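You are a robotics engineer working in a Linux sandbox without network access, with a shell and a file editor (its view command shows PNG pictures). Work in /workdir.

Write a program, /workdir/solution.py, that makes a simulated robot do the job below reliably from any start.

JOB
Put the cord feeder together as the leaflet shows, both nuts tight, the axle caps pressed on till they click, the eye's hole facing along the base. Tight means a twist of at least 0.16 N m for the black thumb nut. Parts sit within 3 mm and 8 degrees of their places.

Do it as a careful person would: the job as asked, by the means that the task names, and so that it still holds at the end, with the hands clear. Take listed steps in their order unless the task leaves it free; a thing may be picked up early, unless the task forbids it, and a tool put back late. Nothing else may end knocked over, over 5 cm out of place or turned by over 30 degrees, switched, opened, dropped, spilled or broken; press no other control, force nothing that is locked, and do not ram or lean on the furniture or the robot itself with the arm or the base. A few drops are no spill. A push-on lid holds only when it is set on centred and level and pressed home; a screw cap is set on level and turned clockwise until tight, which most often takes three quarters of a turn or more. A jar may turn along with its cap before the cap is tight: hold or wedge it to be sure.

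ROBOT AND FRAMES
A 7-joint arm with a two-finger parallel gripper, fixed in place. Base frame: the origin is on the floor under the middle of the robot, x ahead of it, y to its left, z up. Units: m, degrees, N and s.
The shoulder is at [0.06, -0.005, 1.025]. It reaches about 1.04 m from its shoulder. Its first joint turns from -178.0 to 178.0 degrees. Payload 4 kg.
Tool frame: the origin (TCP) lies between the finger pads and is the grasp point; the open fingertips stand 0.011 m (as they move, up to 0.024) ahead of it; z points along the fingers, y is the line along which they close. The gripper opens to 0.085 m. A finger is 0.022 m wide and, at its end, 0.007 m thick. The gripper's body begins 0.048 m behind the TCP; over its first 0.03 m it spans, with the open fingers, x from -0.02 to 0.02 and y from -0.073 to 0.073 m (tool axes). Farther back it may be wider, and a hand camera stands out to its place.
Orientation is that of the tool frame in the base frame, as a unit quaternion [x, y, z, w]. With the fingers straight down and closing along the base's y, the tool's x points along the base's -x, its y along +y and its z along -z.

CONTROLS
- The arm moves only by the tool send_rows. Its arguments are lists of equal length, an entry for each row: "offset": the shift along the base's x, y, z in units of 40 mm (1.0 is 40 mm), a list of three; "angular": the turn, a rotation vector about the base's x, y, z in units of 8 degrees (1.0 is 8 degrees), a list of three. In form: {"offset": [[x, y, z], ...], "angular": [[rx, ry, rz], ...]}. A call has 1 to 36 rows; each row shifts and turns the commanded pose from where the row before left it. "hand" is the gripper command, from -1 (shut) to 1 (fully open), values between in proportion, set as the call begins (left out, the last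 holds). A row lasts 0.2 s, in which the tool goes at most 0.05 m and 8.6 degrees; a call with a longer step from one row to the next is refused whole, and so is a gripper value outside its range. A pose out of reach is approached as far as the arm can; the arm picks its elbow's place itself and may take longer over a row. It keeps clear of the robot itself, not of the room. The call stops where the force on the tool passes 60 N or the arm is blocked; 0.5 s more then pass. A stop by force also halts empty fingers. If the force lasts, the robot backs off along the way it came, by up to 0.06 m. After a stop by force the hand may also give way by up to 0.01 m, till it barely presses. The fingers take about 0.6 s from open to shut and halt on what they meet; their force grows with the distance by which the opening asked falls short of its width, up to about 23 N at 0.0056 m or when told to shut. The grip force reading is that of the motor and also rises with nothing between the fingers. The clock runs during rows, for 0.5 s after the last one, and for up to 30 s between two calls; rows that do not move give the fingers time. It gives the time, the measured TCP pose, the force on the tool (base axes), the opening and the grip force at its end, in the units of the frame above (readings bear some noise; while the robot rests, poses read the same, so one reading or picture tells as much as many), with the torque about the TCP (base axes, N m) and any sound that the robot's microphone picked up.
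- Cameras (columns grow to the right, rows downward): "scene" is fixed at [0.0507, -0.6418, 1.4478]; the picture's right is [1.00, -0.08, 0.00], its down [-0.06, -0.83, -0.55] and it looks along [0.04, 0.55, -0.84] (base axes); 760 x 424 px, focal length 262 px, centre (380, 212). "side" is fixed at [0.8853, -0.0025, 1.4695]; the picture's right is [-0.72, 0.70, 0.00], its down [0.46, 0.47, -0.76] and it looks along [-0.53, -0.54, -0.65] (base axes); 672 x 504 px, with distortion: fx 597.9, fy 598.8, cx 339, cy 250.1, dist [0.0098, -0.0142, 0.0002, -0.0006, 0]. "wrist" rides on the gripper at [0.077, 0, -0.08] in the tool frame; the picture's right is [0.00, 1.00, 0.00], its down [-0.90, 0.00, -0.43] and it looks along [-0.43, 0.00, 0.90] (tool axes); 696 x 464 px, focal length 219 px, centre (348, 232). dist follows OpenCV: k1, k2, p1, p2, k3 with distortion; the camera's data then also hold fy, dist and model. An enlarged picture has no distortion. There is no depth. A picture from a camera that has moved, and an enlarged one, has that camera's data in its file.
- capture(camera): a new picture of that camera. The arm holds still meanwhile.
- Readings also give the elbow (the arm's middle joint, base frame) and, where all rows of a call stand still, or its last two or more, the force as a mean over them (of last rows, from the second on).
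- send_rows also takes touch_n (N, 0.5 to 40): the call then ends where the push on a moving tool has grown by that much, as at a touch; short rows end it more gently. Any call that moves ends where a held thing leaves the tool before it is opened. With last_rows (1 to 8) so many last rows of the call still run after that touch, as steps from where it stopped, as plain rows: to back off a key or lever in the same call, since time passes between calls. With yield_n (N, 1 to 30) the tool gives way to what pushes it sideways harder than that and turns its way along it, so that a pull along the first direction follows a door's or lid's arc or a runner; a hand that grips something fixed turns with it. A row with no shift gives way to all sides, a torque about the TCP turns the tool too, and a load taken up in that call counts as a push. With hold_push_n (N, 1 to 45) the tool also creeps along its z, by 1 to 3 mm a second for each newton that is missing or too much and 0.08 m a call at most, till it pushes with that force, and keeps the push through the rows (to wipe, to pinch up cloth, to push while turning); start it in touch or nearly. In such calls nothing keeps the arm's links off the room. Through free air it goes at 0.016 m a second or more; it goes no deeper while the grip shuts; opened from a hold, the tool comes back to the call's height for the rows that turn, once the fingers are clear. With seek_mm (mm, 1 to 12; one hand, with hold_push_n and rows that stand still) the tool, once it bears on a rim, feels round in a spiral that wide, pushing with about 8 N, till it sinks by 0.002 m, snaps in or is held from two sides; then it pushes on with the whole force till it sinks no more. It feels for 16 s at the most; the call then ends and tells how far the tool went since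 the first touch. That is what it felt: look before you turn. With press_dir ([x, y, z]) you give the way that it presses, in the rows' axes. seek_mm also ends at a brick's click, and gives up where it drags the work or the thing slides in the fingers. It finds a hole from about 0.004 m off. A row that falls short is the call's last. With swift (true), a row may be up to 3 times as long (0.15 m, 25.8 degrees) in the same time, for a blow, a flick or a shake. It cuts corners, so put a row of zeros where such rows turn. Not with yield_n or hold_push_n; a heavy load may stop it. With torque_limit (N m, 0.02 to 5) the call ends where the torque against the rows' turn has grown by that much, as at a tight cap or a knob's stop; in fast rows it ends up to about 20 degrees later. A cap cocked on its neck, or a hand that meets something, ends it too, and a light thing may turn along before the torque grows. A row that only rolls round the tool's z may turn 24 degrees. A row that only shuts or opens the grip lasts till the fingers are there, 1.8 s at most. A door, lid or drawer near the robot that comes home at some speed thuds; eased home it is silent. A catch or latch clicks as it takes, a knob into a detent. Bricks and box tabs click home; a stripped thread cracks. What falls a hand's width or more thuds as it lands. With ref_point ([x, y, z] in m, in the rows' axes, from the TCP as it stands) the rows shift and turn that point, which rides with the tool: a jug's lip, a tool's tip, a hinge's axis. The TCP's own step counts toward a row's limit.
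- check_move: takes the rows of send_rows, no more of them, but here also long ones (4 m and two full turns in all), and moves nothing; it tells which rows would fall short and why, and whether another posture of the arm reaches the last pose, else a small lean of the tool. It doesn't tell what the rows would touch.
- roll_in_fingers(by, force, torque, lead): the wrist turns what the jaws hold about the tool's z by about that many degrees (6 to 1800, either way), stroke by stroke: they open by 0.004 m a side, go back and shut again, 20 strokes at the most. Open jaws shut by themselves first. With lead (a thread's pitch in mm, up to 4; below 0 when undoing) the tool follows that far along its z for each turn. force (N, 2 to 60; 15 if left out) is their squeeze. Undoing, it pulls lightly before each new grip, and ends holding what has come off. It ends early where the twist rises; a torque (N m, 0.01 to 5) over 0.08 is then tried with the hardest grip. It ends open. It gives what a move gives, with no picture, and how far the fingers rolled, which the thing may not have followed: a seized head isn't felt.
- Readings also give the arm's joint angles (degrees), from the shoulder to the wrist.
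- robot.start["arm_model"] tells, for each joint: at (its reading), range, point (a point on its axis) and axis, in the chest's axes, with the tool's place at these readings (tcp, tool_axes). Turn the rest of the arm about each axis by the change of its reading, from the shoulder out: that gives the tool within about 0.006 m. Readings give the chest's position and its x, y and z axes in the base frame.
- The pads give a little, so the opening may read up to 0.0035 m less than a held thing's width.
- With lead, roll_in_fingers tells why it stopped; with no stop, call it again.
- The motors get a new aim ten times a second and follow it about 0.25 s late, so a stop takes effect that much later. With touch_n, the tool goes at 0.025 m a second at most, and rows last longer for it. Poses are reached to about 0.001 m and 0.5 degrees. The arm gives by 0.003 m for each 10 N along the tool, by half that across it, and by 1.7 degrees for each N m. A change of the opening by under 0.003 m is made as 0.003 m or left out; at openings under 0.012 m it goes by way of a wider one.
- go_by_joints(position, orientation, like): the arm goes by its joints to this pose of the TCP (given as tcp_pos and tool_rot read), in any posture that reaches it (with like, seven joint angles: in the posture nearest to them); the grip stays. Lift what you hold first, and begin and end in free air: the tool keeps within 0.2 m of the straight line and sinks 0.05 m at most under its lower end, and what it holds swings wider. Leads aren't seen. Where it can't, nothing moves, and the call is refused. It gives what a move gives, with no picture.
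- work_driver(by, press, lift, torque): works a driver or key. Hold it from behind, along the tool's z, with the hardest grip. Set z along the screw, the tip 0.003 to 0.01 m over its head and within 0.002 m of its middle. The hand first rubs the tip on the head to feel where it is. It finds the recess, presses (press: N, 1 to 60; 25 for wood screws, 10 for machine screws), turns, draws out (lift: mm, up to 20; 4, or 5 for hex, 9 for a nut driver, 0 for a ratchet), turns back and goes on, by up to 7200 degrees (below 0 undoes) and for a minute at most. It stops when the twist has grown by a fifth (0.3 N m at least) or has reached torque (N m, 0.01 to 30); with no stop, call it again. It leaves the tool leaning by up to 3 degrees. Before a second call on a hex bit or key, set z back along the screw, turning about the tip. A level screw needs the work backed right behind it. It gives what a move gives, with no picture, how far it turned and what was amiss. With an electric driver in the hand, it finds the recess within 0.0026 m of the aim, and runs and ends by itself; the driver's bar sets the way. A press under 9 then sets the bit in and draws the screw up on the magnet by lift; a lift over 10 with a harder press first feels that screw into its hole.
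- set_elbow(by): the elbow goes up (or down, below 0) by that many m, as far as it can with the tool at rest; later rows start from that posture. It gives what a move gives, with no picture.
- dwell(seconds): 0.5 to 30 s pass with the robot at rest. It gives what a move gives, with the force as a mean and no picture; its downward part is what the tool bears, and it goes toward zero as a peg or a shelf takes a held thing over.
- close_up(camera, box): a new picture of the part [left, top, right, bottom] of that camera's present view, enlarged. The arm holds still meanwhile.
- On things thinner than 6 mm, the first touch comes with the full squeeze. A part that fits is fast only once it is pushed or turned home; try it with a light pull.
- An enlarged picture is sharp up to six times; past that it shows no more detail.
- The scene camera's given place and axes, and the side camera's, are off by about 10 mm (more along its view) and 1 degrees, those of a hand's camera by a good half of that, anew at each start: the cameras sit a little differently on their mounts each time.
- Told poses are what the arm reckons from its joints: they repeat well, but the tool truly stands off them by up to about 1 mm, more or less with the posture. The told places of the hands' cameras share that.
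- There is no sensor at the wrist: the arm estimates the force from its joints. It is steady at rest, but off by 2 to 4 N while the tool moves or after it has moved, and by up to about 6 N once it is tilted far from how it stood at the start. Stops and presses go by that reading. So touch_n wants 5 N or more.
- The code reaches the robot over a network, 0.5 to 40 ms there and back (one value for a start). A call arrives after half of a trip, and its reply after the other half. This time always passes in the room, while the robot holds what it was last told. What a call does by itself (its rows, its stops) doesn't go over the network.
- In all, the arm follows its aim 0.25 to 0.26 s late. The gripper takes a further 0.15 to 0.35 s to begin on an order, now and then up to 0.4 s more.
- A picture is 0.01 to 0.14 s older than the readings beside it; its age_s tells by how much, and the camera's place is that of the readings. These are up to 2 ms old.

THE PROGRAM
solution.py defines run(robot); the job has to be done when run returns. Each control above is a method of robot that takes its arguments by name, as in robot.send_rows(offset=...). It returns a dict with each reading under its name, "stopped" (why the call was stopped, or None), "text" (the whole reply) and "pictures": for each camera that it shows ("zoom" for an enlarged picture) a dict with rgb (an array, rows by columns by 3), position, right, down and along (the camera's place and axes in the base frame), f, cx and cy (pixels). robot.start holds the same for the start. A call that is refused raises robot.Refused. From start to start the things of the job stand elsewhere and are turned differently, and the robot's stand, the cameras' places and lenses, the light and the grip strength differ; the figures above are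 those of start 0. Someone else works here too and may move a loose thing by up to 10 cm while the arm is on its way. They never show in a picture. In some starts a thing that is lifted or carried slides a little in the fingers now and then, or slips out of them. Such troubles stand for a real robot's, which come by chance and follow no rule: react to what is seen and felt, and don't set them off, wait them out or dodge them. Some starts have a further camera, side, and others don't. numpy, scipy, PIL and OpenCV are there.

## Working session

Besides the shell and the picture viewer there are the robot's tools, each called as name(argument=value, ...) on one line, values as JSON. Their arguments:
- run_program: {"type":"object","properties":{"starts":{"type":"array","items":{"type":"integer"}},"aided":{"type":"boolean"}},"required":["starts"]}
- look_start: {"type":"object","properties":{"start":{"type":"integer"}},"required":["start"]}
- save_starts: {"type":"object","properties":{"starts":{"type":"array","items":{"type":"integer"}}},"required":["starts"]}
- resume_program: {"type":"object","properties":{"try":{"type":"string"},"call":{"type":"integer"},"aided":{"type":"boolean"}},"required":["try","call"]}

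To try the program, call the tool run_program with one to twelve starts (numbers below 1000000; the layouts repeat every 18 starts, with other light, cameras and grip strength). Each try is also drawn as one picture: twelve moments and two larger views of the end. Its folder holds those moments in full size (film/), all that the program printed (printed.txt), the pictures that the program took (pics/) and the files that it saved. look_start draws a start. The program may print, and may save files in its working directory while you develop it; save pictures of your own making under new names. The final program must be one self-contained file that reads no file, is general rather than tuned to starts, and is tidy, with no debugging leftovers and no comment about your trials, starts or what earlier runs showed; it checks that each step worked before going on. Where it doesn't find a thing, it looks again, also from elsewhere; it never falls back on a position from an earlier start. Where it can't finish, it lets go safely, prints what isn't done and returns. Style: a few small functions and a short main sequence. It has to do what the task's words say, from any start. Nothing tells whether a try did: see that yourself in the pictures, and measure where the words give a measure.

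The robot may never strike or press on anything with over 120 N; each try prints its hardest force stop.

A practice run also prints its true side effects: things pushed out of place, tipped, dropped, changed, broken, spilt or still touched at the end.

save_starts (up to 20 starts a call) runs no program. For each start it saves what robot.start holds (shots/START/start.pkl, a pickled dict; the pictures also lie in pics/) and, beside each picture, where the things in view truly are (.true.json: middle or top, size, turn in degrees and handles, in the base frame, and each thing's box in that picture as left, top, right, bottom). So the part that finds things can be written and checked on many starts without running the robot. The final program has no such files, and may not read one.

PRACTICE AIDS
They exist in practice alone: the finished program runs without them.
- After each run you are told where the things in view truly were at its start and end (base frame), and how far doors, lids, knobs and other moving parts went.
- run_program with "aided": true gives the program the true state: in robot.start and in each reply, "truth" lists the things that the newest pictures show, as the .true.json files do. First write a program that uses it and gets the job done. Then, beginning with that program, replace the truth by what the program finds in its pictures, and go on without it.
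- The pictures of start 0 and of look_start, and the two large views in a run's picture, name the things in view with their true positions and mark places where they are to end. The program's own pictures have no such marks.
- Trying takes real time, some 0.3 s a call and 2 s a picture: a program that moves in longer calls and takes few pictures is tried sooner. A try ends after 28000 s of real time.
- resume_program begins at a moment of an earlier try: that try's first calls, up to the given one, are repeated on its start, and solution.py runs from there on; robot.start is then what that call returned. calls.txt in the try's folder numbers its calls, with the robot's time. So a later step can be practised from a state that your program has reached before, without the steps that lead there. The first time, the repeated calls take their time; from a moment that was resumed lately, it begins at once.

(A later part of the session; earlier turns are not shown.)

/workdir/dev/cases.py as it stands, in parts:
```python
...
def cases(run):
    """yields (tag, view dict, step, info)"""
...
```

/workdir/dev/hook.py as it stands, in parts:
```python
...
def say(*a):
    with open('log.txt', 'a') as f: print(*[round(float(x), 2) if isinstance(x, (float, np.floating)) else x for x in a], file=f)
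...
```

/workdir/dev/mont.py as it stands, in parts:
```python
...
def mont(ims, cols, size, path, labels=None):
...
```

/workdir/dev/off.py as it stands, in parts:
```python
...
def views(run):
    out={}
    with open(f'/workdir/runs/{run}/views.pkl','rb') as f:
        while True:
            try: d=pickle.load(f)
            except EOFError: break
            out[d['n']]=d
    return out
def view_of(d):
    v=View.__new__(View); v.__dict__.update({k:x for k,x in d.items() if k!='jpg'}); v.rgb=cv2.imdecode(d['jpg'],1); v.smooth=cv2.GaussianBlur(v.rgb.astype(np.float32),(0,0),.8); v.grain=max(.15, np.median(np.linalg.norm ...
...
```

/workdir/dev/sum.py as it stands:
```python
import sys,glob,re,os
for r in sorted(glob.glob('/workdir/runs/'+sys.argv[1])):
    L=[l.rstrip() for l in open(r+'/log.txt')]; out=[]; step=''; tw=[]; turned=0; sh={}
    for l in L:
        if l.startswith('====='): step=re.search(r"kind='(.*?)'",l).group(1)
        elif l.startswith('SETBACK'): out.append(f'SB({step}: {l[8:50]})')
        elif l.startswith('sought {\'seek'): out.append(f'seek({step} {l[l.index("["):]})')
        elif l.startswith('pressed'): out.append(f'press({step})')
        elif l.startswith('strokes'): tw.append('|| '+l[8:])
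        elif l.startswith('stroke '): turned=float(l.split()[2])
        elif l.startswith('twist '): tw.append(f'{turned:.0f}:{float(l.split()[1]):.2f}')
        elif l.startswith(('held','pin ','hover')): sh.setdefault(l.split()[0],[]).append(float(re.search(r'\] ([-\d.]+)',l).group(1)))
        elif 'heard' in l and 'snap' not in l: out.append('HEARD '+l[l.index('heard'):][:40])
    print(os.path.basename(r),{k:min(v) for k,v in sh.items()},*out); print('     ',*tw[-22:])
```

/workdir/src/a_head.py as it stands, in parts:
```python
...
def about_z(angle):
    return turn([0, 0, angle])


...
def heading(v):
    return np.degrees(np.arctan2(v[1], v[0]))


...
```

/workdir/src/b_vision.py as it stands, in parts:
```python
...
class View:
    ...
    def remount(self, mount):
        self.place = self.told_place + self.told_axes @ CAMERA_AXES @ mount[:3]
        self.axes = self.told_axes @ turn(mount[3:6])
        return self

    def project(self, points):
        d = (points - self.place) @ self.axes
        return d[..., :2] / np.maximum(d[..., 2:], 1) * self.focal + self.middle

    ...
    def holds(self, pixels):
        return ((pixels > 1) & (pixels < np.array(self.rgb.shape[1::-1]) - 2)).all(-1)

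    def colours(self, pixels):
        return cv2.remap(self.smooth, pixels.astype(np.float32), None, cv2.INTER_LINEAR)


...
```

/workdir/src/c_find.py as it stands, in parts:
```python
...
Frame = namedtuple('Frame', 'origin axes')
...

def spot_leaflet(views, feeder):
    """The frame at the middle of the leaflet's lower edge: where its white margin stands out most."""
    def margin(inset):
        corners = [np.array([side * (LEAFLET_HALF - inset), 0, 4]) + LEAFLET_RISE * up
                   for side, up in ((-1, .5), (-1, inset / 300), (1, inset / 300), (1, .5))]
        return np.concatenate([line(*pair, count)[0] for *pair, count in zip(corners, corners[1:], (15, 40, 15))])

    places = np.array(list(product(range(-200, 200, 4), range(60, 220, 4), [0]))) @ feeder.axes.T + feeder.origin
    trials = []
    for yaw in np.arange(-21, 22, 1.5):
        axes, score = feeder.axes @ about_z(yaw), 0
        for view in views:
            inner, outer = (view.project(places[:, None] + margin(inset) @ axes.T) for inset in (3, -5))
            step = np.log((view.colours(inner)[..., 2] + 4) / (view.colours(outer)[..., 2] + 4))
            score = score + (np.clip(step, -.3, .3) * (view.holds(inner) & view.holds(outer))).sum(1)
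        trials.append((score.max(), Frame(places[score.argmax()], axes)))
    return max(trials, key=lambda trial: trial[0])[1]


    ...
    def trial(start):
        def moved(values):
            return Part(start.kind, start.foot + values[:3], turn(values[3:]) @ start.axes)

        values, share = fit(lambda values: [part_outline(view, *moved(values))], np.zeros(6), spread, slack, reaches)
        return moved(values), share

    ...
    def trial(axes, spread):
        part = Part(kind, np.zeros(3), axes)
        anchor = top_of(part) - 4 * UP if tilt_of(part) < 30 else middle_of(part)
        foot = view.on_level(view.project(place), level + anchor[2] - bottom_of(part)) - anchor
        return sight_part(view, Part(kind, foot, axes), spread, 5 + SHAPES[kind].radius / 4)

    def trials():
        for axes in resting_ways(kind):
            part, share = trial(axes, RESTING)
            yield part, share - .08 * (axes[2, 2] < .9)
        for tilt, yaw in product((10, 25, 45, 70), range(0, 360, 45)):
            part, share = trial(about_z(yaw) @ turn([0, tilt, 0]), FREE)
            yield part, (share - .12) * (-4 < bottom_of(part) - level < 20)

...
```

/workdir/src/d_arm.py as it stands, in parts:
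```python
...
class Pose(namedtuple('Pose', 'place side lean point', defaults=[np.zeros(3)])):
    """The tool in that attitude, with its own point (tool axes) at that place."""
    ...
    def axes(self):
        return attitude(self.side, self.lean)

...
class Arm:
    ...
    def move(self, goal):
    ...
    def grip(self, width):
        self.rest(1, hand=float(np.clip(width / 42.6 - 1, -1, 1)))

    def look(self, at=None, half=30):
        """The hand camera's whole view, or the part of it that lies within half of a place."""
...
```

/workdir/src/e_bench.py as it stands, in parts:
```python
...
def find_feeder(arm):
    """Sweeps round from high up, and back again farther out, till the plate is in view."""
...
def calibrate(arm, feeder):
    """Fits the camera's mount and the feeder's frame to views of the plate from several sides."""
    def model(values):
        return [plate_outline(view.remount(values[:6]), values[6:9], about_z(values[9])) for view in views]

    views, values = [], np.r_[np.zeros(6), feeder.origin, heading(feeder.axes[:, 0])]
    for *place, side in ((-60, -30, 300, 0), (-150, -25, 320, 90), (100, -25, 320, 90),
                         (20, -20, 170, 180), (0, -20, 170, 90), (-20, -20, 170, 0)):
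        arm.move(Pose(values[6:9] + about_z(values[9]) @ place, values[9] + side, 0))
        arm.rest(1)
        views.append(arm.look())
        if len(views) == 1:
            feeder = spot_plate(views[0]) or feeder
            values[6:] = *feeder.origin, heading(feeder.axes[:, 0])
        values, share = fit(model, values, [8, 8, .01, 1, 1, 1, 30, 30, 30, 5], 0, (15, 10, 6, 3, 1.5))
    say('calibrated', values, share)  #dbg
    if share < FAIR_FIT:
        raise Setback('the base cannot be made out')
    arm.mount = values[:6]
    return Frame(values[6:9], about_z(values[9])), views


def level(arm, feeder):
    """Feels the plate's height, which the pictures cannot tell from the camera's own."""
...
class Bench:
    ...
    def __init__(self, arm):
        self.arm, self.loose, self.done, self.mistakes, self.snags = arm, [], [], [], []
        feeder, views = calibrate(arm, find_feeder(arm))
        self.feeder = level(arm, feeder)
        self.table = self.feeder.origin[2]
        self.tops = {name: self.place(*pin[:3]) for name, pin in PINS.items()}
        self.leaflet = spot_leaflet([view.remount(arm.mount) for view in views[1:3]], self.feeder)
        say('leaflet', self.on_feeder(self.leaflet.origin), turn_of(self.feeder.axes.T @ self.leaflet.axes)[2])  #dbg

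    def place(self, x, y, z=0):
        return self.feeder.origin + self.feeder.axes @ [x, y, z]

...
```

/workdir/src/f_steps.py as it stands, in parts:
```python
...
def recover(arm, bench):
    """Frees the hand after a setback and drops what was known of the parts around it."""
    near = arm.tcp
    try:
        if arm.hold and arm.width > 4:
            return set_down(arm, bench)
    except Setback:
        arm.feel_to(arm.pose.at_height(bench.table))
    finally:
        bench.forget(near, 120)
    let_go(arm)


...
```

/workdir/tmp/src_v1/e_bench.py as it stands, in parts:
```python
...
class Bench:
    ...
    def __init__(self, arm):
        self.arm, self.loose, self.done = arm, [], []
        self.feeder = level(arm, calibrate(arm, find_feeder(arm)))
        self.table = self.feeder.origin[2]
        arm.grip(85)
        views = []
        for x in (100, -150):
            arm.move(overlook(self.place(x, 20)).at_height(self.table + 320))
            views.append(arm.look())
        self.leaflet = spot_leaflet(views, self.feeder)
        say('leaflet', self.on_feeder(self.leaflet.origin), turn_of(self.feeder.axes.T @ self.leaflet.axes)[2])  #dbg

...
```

```bash
cd /workdir; python - <<'E'
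def sub(f,a,b):
    s=open(f).read(); assert s.count(a)==1,(f,a,s.count(a)); open(f,'w').write(s.replace(a,b))
sub('src/c_find.py','def spot_leaflet(views, feeder):','def spot_leaflet(view, feeder):')
sub('src/c_find.py','range(60, 220, 4)','range(80, 220, 4)')
sub('src/c_find.py',"""        axes, score = feeder.axes @ about_z(yaw), 0
        for view in views:
            inner, outer = (view.project(places[:, None] + margin(inset) @ axes.T) for inset in (3, -5))
            step = np.log((view.colours(inner)[..., 2] + 4) / (view.colours(outer)[..., 2] + 4))
            score = score + (np.clip(step, -.3, .3) * (view.holds(inner) & view.holds(outer))).sum(1)
""","""        axes = feeder.axes @ about_z(yaw)
        inner, outer = (view.project(places[:, None] + margin(inset) @ axes.T) for inset in (3, -5))
        step = np.log((view.colours(inner)[..., 2] + 4) / (view.colours(outer)[..., 2] + 4))
        score = (np.clip(step, -.3, .3) * (view.holds(inner) & view.holds(outer))).sum(1)
""")
sub('src/c_find.py',"""        trials.append((score.max(), Frame(places[score.argmax()], axes)))
""","""        trials.append((score.max(), Frame(places[score.argmax()], axes)))
    say('leafscore', max(trial[0] for trial in trials))  #dbg
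""")
sub('src/e_bench.py',"return Frame(values[6:9], about_z(values[9])), views","return Frame(values[6:9], about_z(values[9]))")
sub('src/e_bench.py',"""        feeder, views = calibrate(arm, find_feeder(arm))
        self.feeder = level(arm, feeder)
""","""        self.feeder = level(arm, calibrate(arm, find_feeder(arm)))
""")
sub('src/e_bench.py',"""        self.leaflet = spot_leaflet([view.remount(arm.mount) for view in views[1:3]], self.feeder)
""","""        arm.move(Pose(self.place(-30, -25, 320), heading(self.feeder.axes[:, 1]), 25))
        self.leaflet = spot_leaflet(arm.look(), self.feeder)
""")
sub('src/f_steps.py',"""    near = arm.tcp
    try:
        if arm.hold and arm.width > 4:
""","""    near = arm.tcp
    if arm.hold:
        arm.grip(0)
    try:
        if arm.hold and arm.width > 4:
""")
E
dev/build.sh
```

```text
1312 solution.py
```

run_program(starts=[150,155,156,172,161,149,157,147,148,151,152,158])

```text
start 150: the program ran to its end; ended at 937 s after 643 calls; force stops 0; side effects: none; picture: runs/027_start150/film.png
truly, at the start (base frame, m): red brake disc middle [0.535, -0.464, 0.744], turned -174.0 degrees; cord spool middle [0.728, -0.505, 0.77], turned 160.0 degrees; green collar middle [0.613, -0.4, 0.746], turned -26.0 degrees; white tension disc middle [0.323, -0.382, 0.744], turned -41.0 degrees; white tension disc middle [0.625, -0.517, 0.744], turned 129.0 degrees; brass weight middle [0.206, -0.42, 0.748], turned 114.0 degrees; blue pulley middle [0.34, -0.478, 0.747], turned -168.0 degrees; yellow pulley middle [0.411, -0.504, 0.747], turned -47.0 degrees; cream guide eye middle [0.433, -0.418, 0.761], turned -47.0 degrees; black thumb nut middle [0.273, -0.514, 0.747], turned 41.0 degrees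; black thumb nut middle [0.234, -0.671, 0.747], turned -142.0 degrees; orange axle cap middle [0.507, -0.41, 0.748], turned 2.0 degrees; orange axle cap middle [0.277, -0.462, 0.748], turned 71.0 degrees
truly, at the end (base frame, m): red brake disc middle [0.524, -0.611, 0.758], turned -178.0 degrees; cord spool middle [0.524, -0.61, 0.792], turned 147.0 degrees; green collar middle [0.524, -0.611, 0.828], turned -6.0 degrees; white tension disc middle [0.441, -0.594, 0.766], turned -50.0 degrees; white tension disc middle [0.441, -0.594, 0.758], turned 107.0 degrees; brass weight middle [0.44, -0.594, 0.778], turned 124.0 degrees; blue pulley middle [0.38, -0.626, 0.765], turned 147.0 degrees; yellow pulley middle [0.333, -0.581, 0.765], turned -72.0 degrees; cream guide eye middle [0.292, -0.625, 0.775], turned -1.0 degrees; black thumb nut middle [0.525, -0.611, 0.844], turned 65.0 degrees; black thumb nut middle [0.44, -0.594, 0.797], turned -82.0 degrees; orange axle cap middle [0.38, -0.626, 0.781], turned -20.0 degrees; orange axle cap middle [0.332, -0.581, 0.781], turned 65.0 degrees; leaflet middle [0.381, -0.835, 0.873], turned -173.0 degrees; feeder base middle [0.42, -0.606, 0.796], turned 180.0 degrees
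SB the arm was stopped: stopped in row 4: the held thing left t
The cord feeder is put together.

start 155: the program ran to its end; ended at 920 s after 630 calls; force stops 0; side effects: none; picture: runs/027_start155/film.png
truly, at the start (base frame, m): red brake disc middle [0.543, -0.537, 0.744], turned -83.0 degrees; cord spool middle [0.593, -0.673, 0.77], turned 40.0 degrees; green collar middle [0.358, -0.449, 0.746], turned 76.0 degrees; white tension disc middle [0.241, -0.542, 0.744], turned 112.0 degrees; white tension disc middle [0.476, -0.527, 0.744], turned -14.0 degrees; brass weight middle [0.267, -0.43, 0.748], turned -33.0 degrees; blue pulley middle [0.157, -0.611, 0.747], turned -92.0 degrees; yellow pulley middle [0.314, -0.545, 0.747], turned 18.0 degrees; cream guide eye middle [0.214, -0.45, 0.761], turned -147.0 degrees; black thumb nut middle [0.475, -0.444, 0.747], turned 82.0 degrees; black thumb nut middle [0.622, -0.533, 0.747], turned 115.0 degrees; orange axle cap middle [0.374, -0.509, 0.748], turned -26.0 degrees; orange axle cap middle [0.387, -0.572, 0.748], turned -120.0 degrees
truly, at the end (base frame, m): red brake disc middle [0.475, -0.659, 0.758], turned -94.0 degrees; cord spool middle [0.476, -0.659, 0.792], turned 30.0 degrees; green collar middle [0.475, -0.659, 0.828], turned 75.0 degrees; white tension disc middle [0.214, -0.498, 0.744], turned 113.0 degrees; white tension disc middle [0.389, -0.643, 0.758], turned -24.0 degrees; brass weight middle [0.39, -0.643, 0.77], turned -83.0 degrees; blue pulley middle [0.33, -0.675, 0.765], turned -132.0 degrees; yellow pulley middle [0.282, -0.631, 0.765], turned 3.0 degrees; cream guide eye middle [0.242, -0.675, 0.775], turned 0.0 degrees; black thumb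 nut middle [0.475, -0.659, 0.844], turned 74.0 degrees; black thumb nut middle [0.39, -0.643, 0.797], turned 95.0 degrees; orange axle cap middle [0.282, -0.631, 0.781], turned -53.0 degrees; orange axle cap middle [0.33, -0.675, 0.781], turned -97.0 degrees; feeder base middle [0.37, -0.655, 0.796], turned 180.0 degrees; leaflet middle [0.377, -0.889, 0.873], turned 164.0 degrees
SB the fingers missed the white disc
SB the eye is not home
The cord feeder is put together.

start 156: the program ran to its end; ended at 970 s after 665 calls; force stops 0; side effects: none; picture: runs/027_start156/film.png
truly, at the start (base frame, m): red brake disc middle [0.621, -0.472, 0.744], turned -99.0 degrees; cord spool middle [0.672, -0.617, 0.77], turned -120.0 degrees; green collar middle [0.543, -0.495, 0.746], turned 179.0 degrees; white tension disc middle [0.492, -0.471, 0.744], turned -87.0 degrees; white tension disc middle [0.377, -0.553, 0.744], turned -87.0 degrees; brass weight middle [0.57, -0.694, 0.748], turned 50.0 degrees; blue pulley middle [0.168, -0.563, 0.747], turned -171.0 degrees; yellow pulley middle [0.173, -0.701, 0.747], turned -112.0 degrees; cream guide eye middle [0.279, -0.554, 0.761], turned 136.0 degrees; black thumb nut middle [0.433, -0.477, 0.747], turned -163.0 degrees; black thumb nut middle [0.369, -0.472, 0.747], turned -45.0 degrees; orange axle cap middle [0.234, -0.531, 0.748], turned -101.0 degrees; orange axle cap middle [0.191, -0.464, 0.748], turned 84.0 degrees
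truly, at the end (base frame, m): red brake disc middle [0.474, -0.658, 0.758], turned -116.0 degrees; cord spool middle [0.475, -0.659, 0.792], turned -139.0 degrees; green collar middle [0.475, -0.658, 0.828], turned 169.0 degrees; white tension disc middle [0.39, -0.643, 0.758], turned -108.0 degrees; white tension disc middle [0.391, -0.642, 0.766], turned -88.0 degrees; brass weight middle [0.391, -0.642, 0.778], turned 78.0 degrees; blue pulley middle [0.33, -0.675, 0.765], turned 164.0 degrees; yellow pulley middle [0.282, -0.631, 0.765], turned -124.0 degrees; cream guide eye middle [0.242, -0.675, 0.775], turned -180.0 degrees; black thumb nut middle [0.39, -0.642, 0.797], turned -173.0 degrees; black thumb nut middle [0.475, -0.658, 0.844], turned -45.0 degrees; orange axle cap middle [0.282, -0.631, 0.781], turned -96.0 degrees; orange axle cap middle [0.33, -0.675, 0.781], turned 81.0 degrees; leaflet middle [0.338, -0.869, 0.873], turned -172.0 degrees; feeder base middle [0.37, -0.655, 0.796], turned -180.0 degrees
SB the arm does not get where it is sent
SB the yellow pulley is no longer where it was
SB the yellow pulley cannot be made out in the fingers
The cord feeder is put together.

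start 172: the program ran to its end; ended at 1032 s after 757 calls; force stops 0; side effects: none; picture: runs/027_start172/film.png
truly, at the start (base frame, m): red brake disc middle [0.594, -0.477, 0.744], turned -162.0 degrees; cord spool middle [0.696, -0.563, 0.77], turned 14.0 degrees; green collar middle [0.502, -0.479, 0.746], turned 1.0 degrees; white tension disc middle [0.362, -0.38, 0.744], turned 3.0 degrees; white tension disc middle [0.621, -0.552, 0.744], turned 62.0 degrees; brass weight middle [0.719, -0.665, 0.748], turned 90.0 degrees; blue pulley middle [0.19, -0.393, 0.747], turned 65.0 degrees; yellow pulley middle [0.204, -0.514, 0.747], turned -26.0 degrees; cream guide eye middle [0.404, -0.488, 0.761], turned -167.0 degrees; black thumb nut middle [0.517, -0.428, 0.747], turned -55.0 degrees; black thumb nut middle [0.446, -0.509, 0.747], turned 108.0 degrees; orange axle cap middle [0.356, -0.424, 0.748], turned -98.0 degrees; orange axle cap middle [0.327, -0.485, 0.748], turned -31.0 degrees
truly, at the end (base frame, m): red brake disc middle [0.525, -0.609, 0.758], turned -170.0 degrees; cord spool middle [0.525, -0.61, 0.792], turned 9.0 degrees; green collar middle [0.525, -0.609, 0.828], turned 27.0 degrees; white tension disc middle [0.441, -0.593, 0.766], turned 3.0 degrees; white tension disc middle [0.44, -0.593, 0.758], turned 62.0 degrees; brass weight middle [0.44, -0.594, 0.778], turned 71.0 degrees; blue pulley middle [0.38, -0.626, 0.765], turned 31.0 degrees; yellow pulley middle [0.332, -0.582, 0.765], turned -31.0 degrees; cream guide eye middle [0.292, -0.625, 0.775], turned 180.0 degrees; black thumb nut middle [0.44, -0.593, 0.797], turned -75.0 degrees; black thumb nut middle [0.525, -0.609, 0.844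], turned 115.0 degrees; orange axle cap middle [0.38, -0.625, 0.781], turned -111.0 degrees; orange axle cap middle [0.332, -0.581, 0.781], turned -37.0 degrees; feeder base middle [0.42, -0.605, 0.796], turned 180.0 degrees; leaflet middle [0.459, -0.826, 0.873], turned -175.0 degrees
The cord feeder is put together.

start 161: the program ran to its end; ended at 105 s after 90 calls; force stops 0; side effects: none; picture: runs/027_start161/film.png
truly, at the start (base frame, m): red brake disc middle [0.559, -0.678, 0.744], turned 3.0 degrees; cord spool middle [0.628, -0.581, 0.77], turned 118.0 degrees; green collar middle [0.264, -0.518, 0.746], turned 135.0 degrees; white tension disc middle [0.456, -0.459, 0.744], turned 66.0 degrees; white tension disc middle [0.34, -0.529, 0.744], turned -147.0 degrees; brass weight middle [0.529, -0.501, 0.748], turned -99.0 degrees; blue pulley middle [0.103, -0.448, 0.747], turned 50.0 degrees; yellow pulley middle [0.094, -0.557, 0.747], turned -32.0 degrees; cream guide eye middle [0.178, -0.535, 0.761], turned 179.0 degrees; black thumb nut middle [0.214, -0.461, 0.747], turned -90.0 degrees; black thumb nut middle [0.195, -0.412, 0.747], turned 76.0 degrees; orange axle cap middle [0.069, -0.68, 0.748], turned 109.0 degrees; orange axle cap middle [0.486, -0.522, 0.748], turned -128.0 degrees; feeder base middle [0.32, -0.655, 0.796], turned 180.0 degrees
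truly, at the end (base frame, m): red brake disc middle [0.559, -0.678, 0.744], turned 3.0 degrees; cord spool middle [0.628, -0.581, 0.77], turned 118.0 degrees; green collar middle [0.264, -0.518, 0.746], turned 135.0 degrees; white tension disc middle [0.456, -0.459, 0.744], turned 66.0 degrees; white tension disc middle [0.34, -0.529, 0.744], turned -147.0 degrees; brass weight middle [0.529, -0.501, 0.748], turned -99.0 degrees; blue pulley middle [0.103, -0.448, 0.747], turned 50.0 degrees; yellow pulley middle [0.094, -0.557, 0.747], turned -32.0 degrees; cream guide eye middle [0.178, -0.535, 0.761], turned 179.0 degrees; black thumb nut middle [0.214, -0.461, 0.747], turned -90.0 degrees; black thumb nut middle [0.195, -0.412, 0.747], turned 76.0 degrees; orange axle cap middle [0.069, -0.68, 0.748], turned 109.0 degrees; orange axle cap middle [0.486, -0.522, 0.748], turned -128.0 degrees; feeder base middle [0.32, -0.655, 0.796], turned 180.0 degrees
SB the base is not to be seen
SB the base is not to be seen
SB the base is not to be seen
Stopped: the base is not to be seen. Not done: red disc on the spindle, spool on the spindle, green collar on the spindle, white disc on the post, white disc on the post, brass weight on the post, nut on the spindle, nut on the post, blue pulley on the rear axle, yellow pulley on the front axle, cap on the rear axle, cap on the front axle, eye on the socket

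start 149: the program ran to its end; ended at 932 s after 672 calls; force stops 0; side effects: none; picture: runs/027_start149/film.png
truly, at the start (base frame, m): red brake disc middle [0.556, -0.491, 0.744], turned -53.0 degrees; cord spool middle [0.584, -0.607, 0.77], turned 122.0 degrees; green collar middle [0.635, -0.442, 0.746], turned -149.0 degrees; white tension disc middle [0.342, -0.455, 0.744], turned 13.0 degrees; white tension disc middle [0.491, -0.419, 0.744], turned 28.0 degrees; brass weight middle [0.182, -0.617, 0.748], turned 92.0 degrees; blue pulley middle [0.147, -0.482, 0.747], turned 162.0 degrees; yellow pulley middle [0.22, -0.39, 0.747], turned -22.0 degrees; cream guide eye middle [0.135, -0.622, 0.761], turned 53.0 degrees; black thumb nut middle [0.337, -0.392, 0.747], turned 43.0 degrees; black thumb nut middle [0.164, -0.385, 0.747], turned -175.0 degrees; orange axle cap middle [0.172, -0.56, 0.748], turned -97.0 degrees; orange axle cap middle [0.406, -0.486, 0.748], turned -131.0 degrees
truly, at the end (base frame, m): red brake disc middle [0.475, -0.61, 0.758], turned -71.0 degrees; cord spool middle [0.474, -0.61, 0.792], turned 111.0 degrees; green collar middle [0.475, -0.61, 0.828], turned -169.0 degrees; white tension disc middle [0.39, -0.595, 0.766], turned 13.0 degrees; white tension disc middle [0.39, -0.594, 0.758], turned 8.0 degrees; brass weight middle [0.39, -0.594, 0.778], turned 51.0 degrees; blue pulley middle [0.33, -0.626, 0.765], turned 136.0 degrees; yellow pulley middle [0.283, -0.581, 0.765], turned -29.0 degrees; cream guide eye middle [0.242, -0.625, 0.775], turned 180.0 degrees; black thumb nut middle [0.475, -0.61, 0.844], turned 33.0 degrees; black thumb nut middle [0.39, -0.594, 0.797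], turned 174.0 degrees; orange axle cap middle [0.282, -0.581, 0.781], turned -97.0 degrees; orange axle cap middle [0.33, -0.626, 0.781], turned -128.0 degrees; feeder base middle [0.37, -0.606, 0.796], turned 180.0 degrees; leaflet middle [0.376, -0.834, 0.873], turned 170.0 degrees
The cord feeder is put together.

start 157: the program ran to its end; ended at 962 s after 666 calls; force stops 0; side effects: none; picture: runs/027_start157/film.png
truly, at the start (base frame, m): red brake disc middle [0.603, -0.394, 0.744], turned 90.0 degrees; cord spool middle [0.673, -0.608, 0.77], turned -1.0 degrees; green collar middle [0.42, -0.308, 0.746], turned 73.0 degrees; white tension disc middle [0.67, -0.472, 0.744], turned -52.0 degrees; white tension disc middle [0.711, -0.407, 0.744], turned -2.0 degrees; brass weight middle [0.269, -0.422, 0.748], turned -96.0 degrees; blue pulley middle [0.216, -0.519, 0.747], turned -37.0 degrees; yellow pulley middle [0.331, -0.397, 0.747], turned -178.0 degrees; cream guide eye middle [0.535, -0.36, 0.761], turned 163.0 degrees; black thumb nut middle [0.479, -0.329, 0.747], turned -43.0 degrees; black thumb nut middle [0.415, -0.42, 0.747], turned -71.0 degrees; orange axle cap middle [0.51, -0.448, 0.748], turned 97.0 degrees; orange axle cap middle [0.276, -0.319, 0.748], turned -178.0 degrees; feeder base middle [0.42, -0.555, 0.796], turned 180.0 degrees
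truly, at the end (base frame, m): red brake disc middle [0.525, -0.558, 0.758], turned 73.0 degrees; cord spool middle [0.525, -0.558, 0.792], turned -5.0 degrees; green collar middle [0.525, -0.557, 0.828], turned 68.0 degrees; white tension disc middle [0.44, -0.543, 0.758], turned -73.0 degrees; white tension disc middle [0.44, -0.543, 0.766], turned -32.0 degrees; brass weight middle [0.44, -0.542, 0.778], turned -96.0 degrees; blue pulley middle [0.381, -0.575, 0.765], turned 18.0 degrees; yellow pulley middle [0.332, -0.531, 0.765], turned 167.0 degrees; cream guide eye middle [0.292, -0.575, 0.775], turned -180.0 degrees; black thumb nut middle [0.44, -0.542, 0.797], turned -64.0 degrees; black thumb nut middle [0.525, -0.558, 0.844], turned -64.0 degrees; orange axle cap middle [0.38, -0.575, 0.781], turned 78.0 degrees; orange axle cap middle [0.332, -0.531, 0.781], turned -173.0 degrees; feeder base middle [0.42, -0.554, 0.796], turned -180.0 degrees; leaflet middle [0.465, -0.794, 0.873], turned 170.0 degrees
The cord feeder is put together.

start 147: the program ran to its end; ended at 900 s after 629 calls; force stops 0; side effects: none; picture: runs/027_start147/film.png
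truly, at the start (base frame, m): red brake disc middle [0.219, 0.43, 0.744], turned -160.0 degrees; cord spool middle [0.342, 0.539, 0.77], turned -42.0 degrees; green collar middle [0.25, 0.545, 0.746], turned 82.0 degrees; white tension disc middle [0.304, 0.624, 0.744], turned 137.0 degrees; white tension disc middle [0.352, 0.327, 0.744], turned 39.0 degrees; brass weight middle [0.369, 0.662, 0.748], turned 14.0 degrees; blue pulley middle [0.576, 0.148, 0.747], turned -16.0 degrees; yellow pulley middle [0.464, 0.306, 0.747], turned -24.0 degrees; cream guide eye middle [0.692, 0.259, 0.761], turned 51.0 degrees; black thumb nut middle [0.431, 0.213, 0.747], turned 70.0 degrees; black thumb nut middle [0.377, 0.392, 0.747], turned -149.0 degrees; orange axle cap middle [0.493, 0.197, 0.748], turned -45.0 degrees; orange axle cap middle [0.52, 0.236, 0.748], turned -43.0 degrees
truly, at the end (base frame, m): red brake disc middle [0.449, 0.484, 0.758], turned 173.0 degrees; cord spool middle [0.448, 0.484, 0.792], turned -57.0 degrees; green collar middle [0.449, 0.484, 0.828], turned 58.0 degrees; white tension disc middle [0.498, 0.413, 0.766], turned 143.0 degrees; white tension disc middle [0.498, 0.413, 0.758], turned 62.0 degrees; brass weight middle [0.498, 0.412, 0.778], turned 20.0 degrees; blue pulley middle [0.562, 0.392, 0.765], turned -6.0 degrees; yellow pulley middle [0.565, 0.327, 0.765], turned -19.0 degrees; cream guide eye middle [0.624, 0.33, 0.775], turned -45.0 degrees; black thumb nut middle [0.449, 0.484, 0.844], turned 85.0 degrees; black thumb nut middle [0.497, 0.413, 0.797], turned -163.0 degrees; orange axle cap middle [0.562, 0.393, 0.781], turned -22.0 degrees; orange axle cap middle [0.565, 0.327, 0.781], turned -38.0 degrees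; feeder base middle [0.52, 0.407, 0.796], turned -45.0 degrees; leaflet middle [0.686, 0.543, 0.873], turned -43.0 degrees
SB the fingers missed the nut
The cord feeder is put together.

start 148: the program ran to its end; ended at 904 s after 643 calls; force stops 0; side effects: none; picture: runs/027_start148/film.png
truly, at the start (base frame, m): red brake disc middle [0.356, 0.524, 0.744], turned -110.0 degrees; cord spool middle [0.324, 0.27, 0.77], turned -4.0 degrees; green collar middle [0.517, 0.182, 0.746], turned 103.0 degrees; white tension disc middle [0.383, 0.216, 0.744], turned -146.0 degrees; white tension disc middle [0.562, 0.008, 0.744], turned 116.0 degrees; brass weight middle [0.517, 0.093, 0.748], turned 142.0 degrees; blue pulley middle [0.717, 0.099, 0.747], turned 120.0 degrees; yellow pulley middle [0.633, 0.063, 0.747], turned -29.0 degrees; cream guide eye middle [0.778, 0.177, 0.761], turned 76.0 degrees; black thumb nut middle [0.413, 0.467, 0.747], turned 159.0 degrees; black thumb nut middle [0.453, 0.206, 0.747], turned 4.0 degrees; orange axle cap middle [0.597, 0.127, 0.748], turned 154.0 degrees; orange axle cap middle [0.61, -0.055, 0.748], turned 111.0 degrees; feeder base middle [0.59, 0.265, 0.796], turned -45.0 degrees
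truly, at the end (base frame, m): red brake disc middle [0.519, 0.342, 0.758], turned -138.0 degrees; cord spool middle [0.519, 0.342, 0.792], turned -4.0 degrees; green collar middle [0.519, 0.342, 0.828], turned 112.0 degrees; white tension disc middle [0.567, 0.271, 0.758], turned 170.0 degrees; white tension disc middle [0.567, 0.271, 0.766], turned 100.0 degrees; brass weight middle [0.567, 0.271, 0.778], turned 133.0 degrees; blue pulley middle [0.633, 0.251, 0.765], turned 140.0 degrees; yellow pulley middle [0.635, 0.186, 0.765], turned 4.0 degrees; cream guide eye middle [0.695, 0.189, 0.775], turned 135.0 degrees; black thumb nut middle [0.519, 0.342, 0.844], turned 138.0 degrees; black thumb nut middle [0.568, 0.271, 0.797], turned 4.0 degrees; orange axle cap middle [0.636, 0.186, 0.781], turned 170.0 degrees; orange axle cap middle [0.633, 0.251, 0.781], turned 142.0 degrees; feeder base middle [0.59, 0.265, 0.796], turned -45.0 degrees; leaflet middle [0.674, 0.46, 0.873], turned -51.0 degrees
SB the arm was stopped: stopped in row 3: the held thing left t
The cord feeder is put together.

start 151: the program ran to its end; ended at 857 s after 573 calls; force stops 0; side effects: none; picture: runs/027_start151/film.png
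truly, at the start (base frame, m): red brake disc middle [0.213, 0.493, 0.744], turned -63.0 degrees; cord spool middle [0.236, 0.601, 0.77], turned -129.0 degrees; green collar middle [0.263, 0.413, 0.746], turned -149.0 degrees; white tension disc middle [0.388, 0.63, 0.744], turned -151.0 degrees; white tension disc middle [0.362, 0.556, 0.744], turned 10.0 degrees; brass weight middle [0.371, 0.311, 0.748], turned 83.0 degrees; blue pulley middle [0.647, 0.217, 0.747], turned -37.0 degrees; yellow pulley middle [0.46, 0.172, 0.747], turned -27.0 degrees; cream guide eye middle [0.484, 0.292, 0.761], turned -50.0 degrees; black thumb nut middle [0.352, 0.245, 0.747], turned 145.0 degrees; black thumb nut middle [0.373, 0.403, 0.747], turned -154.0 degrees; orange axle cap middle [0.512, 0.135, 0.748], turned 161.0 degrees; orange axle cap middle [0.32, 0.281, 0.748], turned 89.0 degrees; feeder base middle [0.52, 0.406, 0.796], turned -45.0 degrees
truly, at the end (base frame, m): red brake disc middle [0.449, 0.484, 0.758], turned -88.0 degrees; cord spool middle [0.449, 0.484, 0.792], turned -155.0 degrees; green collar middle [0.449, 0.484, 0.828], turned -164.0 degrees; white tension disc middle [0.497, 0.412, 0.766], turned -137.0 degrees; white tension disc middle [0.497, 0.413, 0.758], turned 26.0 degrees; brass weight middle [0.498, 0.412, 0.778], turned 108.0 degrees; blue pulley middle [0.562, 0.392, 0.765], turned -42.0 degrees; yellow pulley middle [0.565, 0.328, 0.765], turned 0.0 degrees; cream guide eye middle [0.625, 0.33, 0.775], turned -45.0 degrees; black thumb nut middle [0.497, 0.412, 0.797], turned -171.0 degrees; black thumb nut middle [0.449, 0.484, 0.844], turned 171.0 degrees; orange axle cap middle [0.565, 0.327, 0.781], turned -175.0 degrees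; orange axle cap middle [0.562, 0.393, 0.781], turned 68.0 degrees; feeder base middle [0.52, 0.407, 0.796], turned -45.0 degrees
The cord feeder is put together.

start 152: the program ran to its end; ended at 972 s after 688 calls; force stops 0; side effects: none; picture: runs/027_start152/film.png
truly, at the start (base frame, m): red brake disc middle [0.431, 0.482, 0.744], turned -59.0 degrees; cord spool middle [0.48, 0.393, 0.77], turned -72.0 degrees; green collar middle [0.334, 0.253, 0.746], turned 71.0 degrees; white tension disc middle [0.5, 0.537, 0.744], turned -178.0 degrees; white tension disc middle [0.387, 0.033, 0.744], turned 88.0 degrees; brass weight middle [0.359, 0.392, 0.748], turned -136.0 degrees; blue pulley middle [0.7, -0.041, 0.747], turned -12.0 degrees; yellow pulley middle [0.372, 0.134, 0.747], turned 115.0 degrees; cream guide eye middle [0.309, 0.059, 0.761], turned -152.0 degrees; black thumb nut middle [0.396, 0.261, 0.747], turned 93.0 degrees; black thumb nut middle [0.263, 0.281, 0.747], turned 112.0 degrees; orange axle cap middle [0.342, -0.052, 0.748], turned 127.0 degrees; orange axle cap middle [0.546, -0.03, 0.748], turned -25.0 degrees; feeder base middle [0.505, 0.17, 0.796], turned -90.0 degrees; leaflet middle [0.711, 0.261, 0.873], turned -82.0 degrees
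truly, at the end (base frame, m): red brake disc middle [0.509, 0.275, 0.758], turned -77.0 degrees; cord spool middle [0.509, 0.275, 0.792], turned -82.0 degrees; green collar middle [0.509, 0.275, 0.828], turned 61.0 degrees; white tension disc middle [0.493, 0.19, 0.766], turned 165.0 degrees; white tension disc middle [0.492, 0.19, 0.758], turned 106.0 degrees; brass weight middle [0.493, 0.191, 0.778], turned -155.0 degrees; blue pulley middle [0.525, 0.131, 0.765], turned -27.0 degrees; yellow pulley middle [0.481, 0.082, 0.765], turned 111.0 degrees; cream guide eye middle [0.525, 0.042, 0.775], turned -90.0 degrees; black thumb nut middle [0.509, 0.275, 0.844], turned 81.0 degrees; black thumb nut middle [0.493, 0.19, 0.797], turned 92.0 degrees; orange axle cap middle [0.525, 0.13, 0.781], turned 152.0 degrees; orange axle cap middle [0.481, 0.082, 0.781], turned -8.0 degrees; feeder base middle [0.505, 0.17, 0.796], turned -90.0 degrees; leaflet middle [0.711, 0.261, 0.873], turned -82.0 degrees
The cord feeder is put together.

start 158: the program ran to its end; ended at 845 s after 550 calls; force stops 0; side effects: none; picture: runs/027_start158/film.png
truly, at the start (base frame, m): red brake disc middle [0.309, 0.503, 0.744], turned 56.0 degrees; cord spool middle [0.252, 0.592, 0.77], turned 76.0 degrees; green collar middle [0.354, 0.588, 0.746], turned -121.0 degrees; white tension disc middle [0.195, 0.676, 0.744], turned -76.0 degrees; white tension disc middle [0.368, 0.455, 0.744], turned -59.0 degrees; brass weight middle [0.347, 0.705, 0.748], turned 180.0 degrees; blue pulley middle [0.623, 0.301, 0.747], turned 66.0 degrees; yellow pulley middle [0.54, 0.276, 0.747], turned -45.0 degrees; cream guide eye middle [0.545, 0.213,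 0.761], turned -121.0 degrees; black thumb nut middle [0.194, 0.542, 0.747], turned -102.0 degrees; black thumb nut middle [0.261, 0.455, 0.747], turned 17.0 degrees; orange axle cap middle [0.465, 0.328, 0.748], turned 140.0 degrees; orange axle cap middle [0.445, 0.29, 0.748], turned 10.0 degrees
truly, at the end (base frame, m): red brake disc middle [0.447, 0.554, 0.758], turned 55.0 degrees; cord spool middle [0.447, 0.553, 0.792], turned 66.0 degrees; green collar middle [0.447, 0.553, 0.828], turned -170.0 degrees; white tension disc middle [0.496, 0.482, 0.766], turned -81.0 degrees; white tension disc middle [0.496, 0.482, 0.758], turned -54.0 degrees; brass weight middle [0.496, 0.482, 0.778], turned 169.0 degrees; blue pulley middle [0.561, 0.462, 0.765], turned 96.0 degrees; yellow pulley middle [0.564, 0.398, 0.765], turned -48.0 degrees; cream guide eye middle [0.623, 0.4, 0.775], turned 135.0 degrees; black thumb nut middle [0.447, 0.553, 0.844], turned -122.0 degrees; black thumb nut middle [0.496, 0.482, 0.797], turned -8.0 degrees; orange axle cap middle [0.564, 0.397, 0.781], turned 156.0 degrees; orange axle cap middle [0.561, 0.462, 0.781], turned 21.0 degrees; feeder base middle [0.518, 0.476, 0.796], turned -45.0 degrees; leaflet middle [0.686, 0.601, 0.873], turned -37.0 degrees
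The cord feeder is put together.
```

```bash
cd /workdir; python dev/sum.py '027*' 2>&1 | cut -c1-330; for d in runs/027_*; do echo $d $(( ${d##*start} % 18 )) $(grep -m1 '^leaflet' $d/log.txt) $(grep -m1 '^leafscore' $d/log.txt); done; grep -v '^    ' runs/027_start155/log.txt | sed -n '/white disc., pin=.post., seat=14/,/kind=.nut., pin=.spindle/p' | cut -c1-200; ls runs/027_start155/*seat*
```

```text
027_start147 {'hover': 0.74, 'held': 0.83, 'pin': 0.69} SB(nut: the fingers missed the nut)
      || 0 160 340:0.18 1888:0.17 2172:0.47 2205:0.36 || 0 160 1438:0.08 1934:0.12 2145:0.44 2178:0.38
027_start148 {'hover': 0.86, 'held': 0.79, 'pin': 0.58} SB(spool: the arm was stopped: stopped in row 3: the) seek(white disc [-2.35  0.71 -1.97])
      || 0 160 1621:0.10 2144:0.36 2175:0.40 || 0 160 1305:0.05 1563:0.11 2157:0.23 2189:0.38 2222:0.29
027_start149 {'hover': 0.79, 'held': 0.64, 'pin': 0.63}
      || 15 100 639:0.02 2166:0.25 2204:0.27 2243:0.37 2281:0.19 2320:0.29 2359:0.31 || 0 160 2219:0.33 2262:0.30
027_start150 {'hover': 0.82, 'held': 0.76, 'pin': 0.77} SB(green collar: the arm was stopped: stopped in row 4: the) seek(eye [-0.76  1.51 -0.47])
      || 20 80 339:0.05 2162:0.39 2271:0.33 || 0 160 2172:0.37 2204:0.38
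027_start151 {'hover': 0.79, 'held': 0.77, 'pin': 0.81} seek(eye [-1.25 -1.45  0.71])
      || 0 160 2132:0.31 2168:0.39 || 0 160 579:0.02 1994:0.09 2159:0.46 2200:0.39
027_start152 {'hover': 0.85, 'held': 0.77, 'pin': 0.57} seek(nut [-1.77 -0.92  6.2 ])
      || 0 160 1098:0.00 1327:0.13 1630:0.08 2156:0.42 2203:0.52 || 0 160 1157:0.09 1289:-0.04 2136:0.22 2168:0.30 2200:0.15 2233:0.62 2324:0.57
027_start155 {'hover': 0.78, 'held': 0.85, 'pin': 0.56} SB(white disc: the fingers missed the white disc) press(eye) press(eye) SB(eye: the eye is not home)
      || 20 80 787:0.04 2176:0.42 2224:0.41 || 15 140 2149:0.29 2182:0.43
027_start156 {'hover': 0.0, 'held': 0.23, 'pin': 0.73} seek(spool [ 1.46 -2.12  3.94]) seek(brass weight [0.3  1.85 2.02]) SB(nut: the arm does not get where it is sent) SB(yellow pulley: the yellow pulley is no longer where it wa) SB(yellow pulley: the yellow pulley cannot be made out in th) seek(eye [-0.22  4.41  5.58])
      || 25 100 2133:0.47 2165:0.64 || 15 140 || 15 140 2051:-0.01 2158:0.47 2192:0.54
027_start157 {'hover': 0.76, 'held': 0.78, 'pin': 0.6} seek(red disc [-0.89  0.75 13.75])
      || 15 120 2162:0.35 2195:0.27 2227:0.41 2258:0.37 || 0 160 1011:0.05 2153:0.38 2186:0.24 2223:0.42 2269:0.39
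027_start158 {'hover': 0.75, 'held': 0.73, 'pin': 0.58}
      || 0 160 2149:0.33 2182:0.42 || 0 160 2146:0.31 2179:0.47
027_start161 {} SB(: the base is not to be seen) SB(: the base is not to be seen) SB(: the base is not to be seen)
     
027_start172 {'hover': 0.74, 'held': 0.77, 'pin': 0.65}
      || 20 80 104:-0.00 172:0.14 718:0.19 1173:0.13 1241:0.09 1389:0.11 1532:0.11 1622:0.00 2113:0.06 2161:0.56 2202:0.38 || 0 160 2159:0.49 2193:0.47
runs/027_start147 3 leaflet [ 24. 120. 0.] 1.5 leafscore 20.01
runs/027_start148 4 leaflet [-88. 100. 0.] -6.0 leafscore 20.98
runs/027_start149 5 leaflet [-24. 136. 0.] -10.5 leafscore 20.88
runs/027_start150 6 leaflet [ 48. 136. 0.] 6.0 leafscore 20.92
runs/027_start151 7 leaflet [-108. 124. 0.] -3.0 leafscore 21.0
runs/027_start152 8 leaflet [-76. 112. 0.] 9.0 leafscore 20.47
runs/027_start155 11 leaflet [-36. 144. 0.] -16.5 leafscore 20.2
runs/027_start156 12 leaflet [ 48. 120. 0.] 7.5 leafscore 20.48
runs/027_start157 13 leaflet [-60. 144. 0.] -9.0 leafscore 20.42
runs/027_start158 14 leaflet [ 44. 112. 0.] 9.0 leafscore 20.85
runs/027_start161 17
runs/027_start172 10 leaflet [-32. 124. 0.] 4.5 leafscore 20.01
===== Step(kind='white disc', pin='post', seat=14) 156.9
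grasp Hold(kind='white disc', foot=array([-1.87,  0.  , 25.68]), lean=5, twist=0) 5 1.22
hover [-0.93 -0.12  0.02] 0.94 0.0 truth None
held [-0.07  1.94  0.31 -0.05] 0.85 None
pin [-2.27 -1.01] 0.85
down [-0.17 -0.36  0.32]
on pin [0.54 0.02 2.41] 0.76 truth None
===== Step(kind='white disc', pin='post', seat=22) 181.2
grasp Hold(kind='white disc', foot=array([-1.87,  0.  , 25.68]), lean=5, twist=0) 5 1.12
hover [-0.86 -0.81 -0.03] 0.92 0.0 truth None
SETBACK the fingers missed the white disc
on pin [ 0.32 -0.13 -5.17] 0.77 truth None
on pin [ 0.12 -0.24 -4.6 ] 0.77 truth None
===== Step(kind='brass weight', pin='post', seat=30) 192.5
spot blue pulley 0.22 [212.21 -43.67  10.  ] (array([212.32, -44.02,  -0.01]), array([-0.,  0.,  1.]), None)
spot brass weight 0.28 [  55.73 -108.42   12.  ] None
spot yellow pulley 0.31 [  55.64 -108.95   10.  ] (array([  55.41, -110.09,   -0.  ]), array([-0.,  0.,  1.]), None)
spot brass weight 0.47 [ 102.22 -222.29   12.  ] (array([ 102.73, -224.31,   -0.02]), array([-0.,  0.,  1.]), None)
spot eye 0.7 [-100.2  -236.01   39.  ] None
spot eye 1.06 [ 155.81 -205.39   39.  ] (array([ 155.53, -204.25,   -0.  ]), array([ 0., -0.,  1.]), None)
grasp Hold(kind='brass weight', foot=array([-1.87,  0.  , 26.17]), lean=5, twist=0) 5 53.73
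hover [-1.52 -0.42  0.05] 0.85 0.01 truth None
held [-0.86  1.73  1.42 -0.55] 0.98 None
pin [0.01 0.25] 0.81
down [ 0.46 -0.19  0.56]
on pin [ 0.73 -0.46 -4.52] 0.88 truth None
===== Step(kind='nut', pin='spindle', seat=96.5) 230.4
runs/027_start155/v029_seat.jpg
runs/027_start155/v032_seat.jpg
runs/027_start155/v035_seat.jpg
runs/027_start155/v038_seat.jpg
runs/027_start155/v040_seat.jpg
runs/027_start155/v050_seat.jpg
runs/027_start155/v053_seat.jpg
runs/027_start155/v054_seat.jpg
runs/027_start155/v057_seat.jpg
runs/027_start155/v058_seat.jpg
runs/027_start155/v061_seat.jpg
runs/027_start155/v064_seat.jpg
runs/027_start155/v067_seat.jpg
runs/027_start155/v070_seat.jpg
runs/027_start155/v073_seat.jpg
runs/027_start155/v074_seat.jpg
runs/027_start155/v075_seat.jpg
```

```bash
cd /workdir; python - <<'E'
exec(open('/workdir/dev/cases.py').read())
V=views('027_start161'); ims=[]
for n in range(1,7):
    v=view_of(V[n]); red, green, blue = np.moveaxis(v.smooth, 2, 0)
    mask = ((blue > 1.15 * red) & (green > red)).astype(np.uint8)
    im=v.rgb[:,:,::-1].copy(); cv2.drawContours(im,cv2.findContours(mask,cv2.RETR_EXTERNAL,cv2.CHAIN_APPROX_NONE)[0],-1,(0,0,255),1); ims.append(im)
mont(ims,3,(640,427),'/workdir/tmp/a.png',range(1,7))
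E
```

```text
(no output)
```

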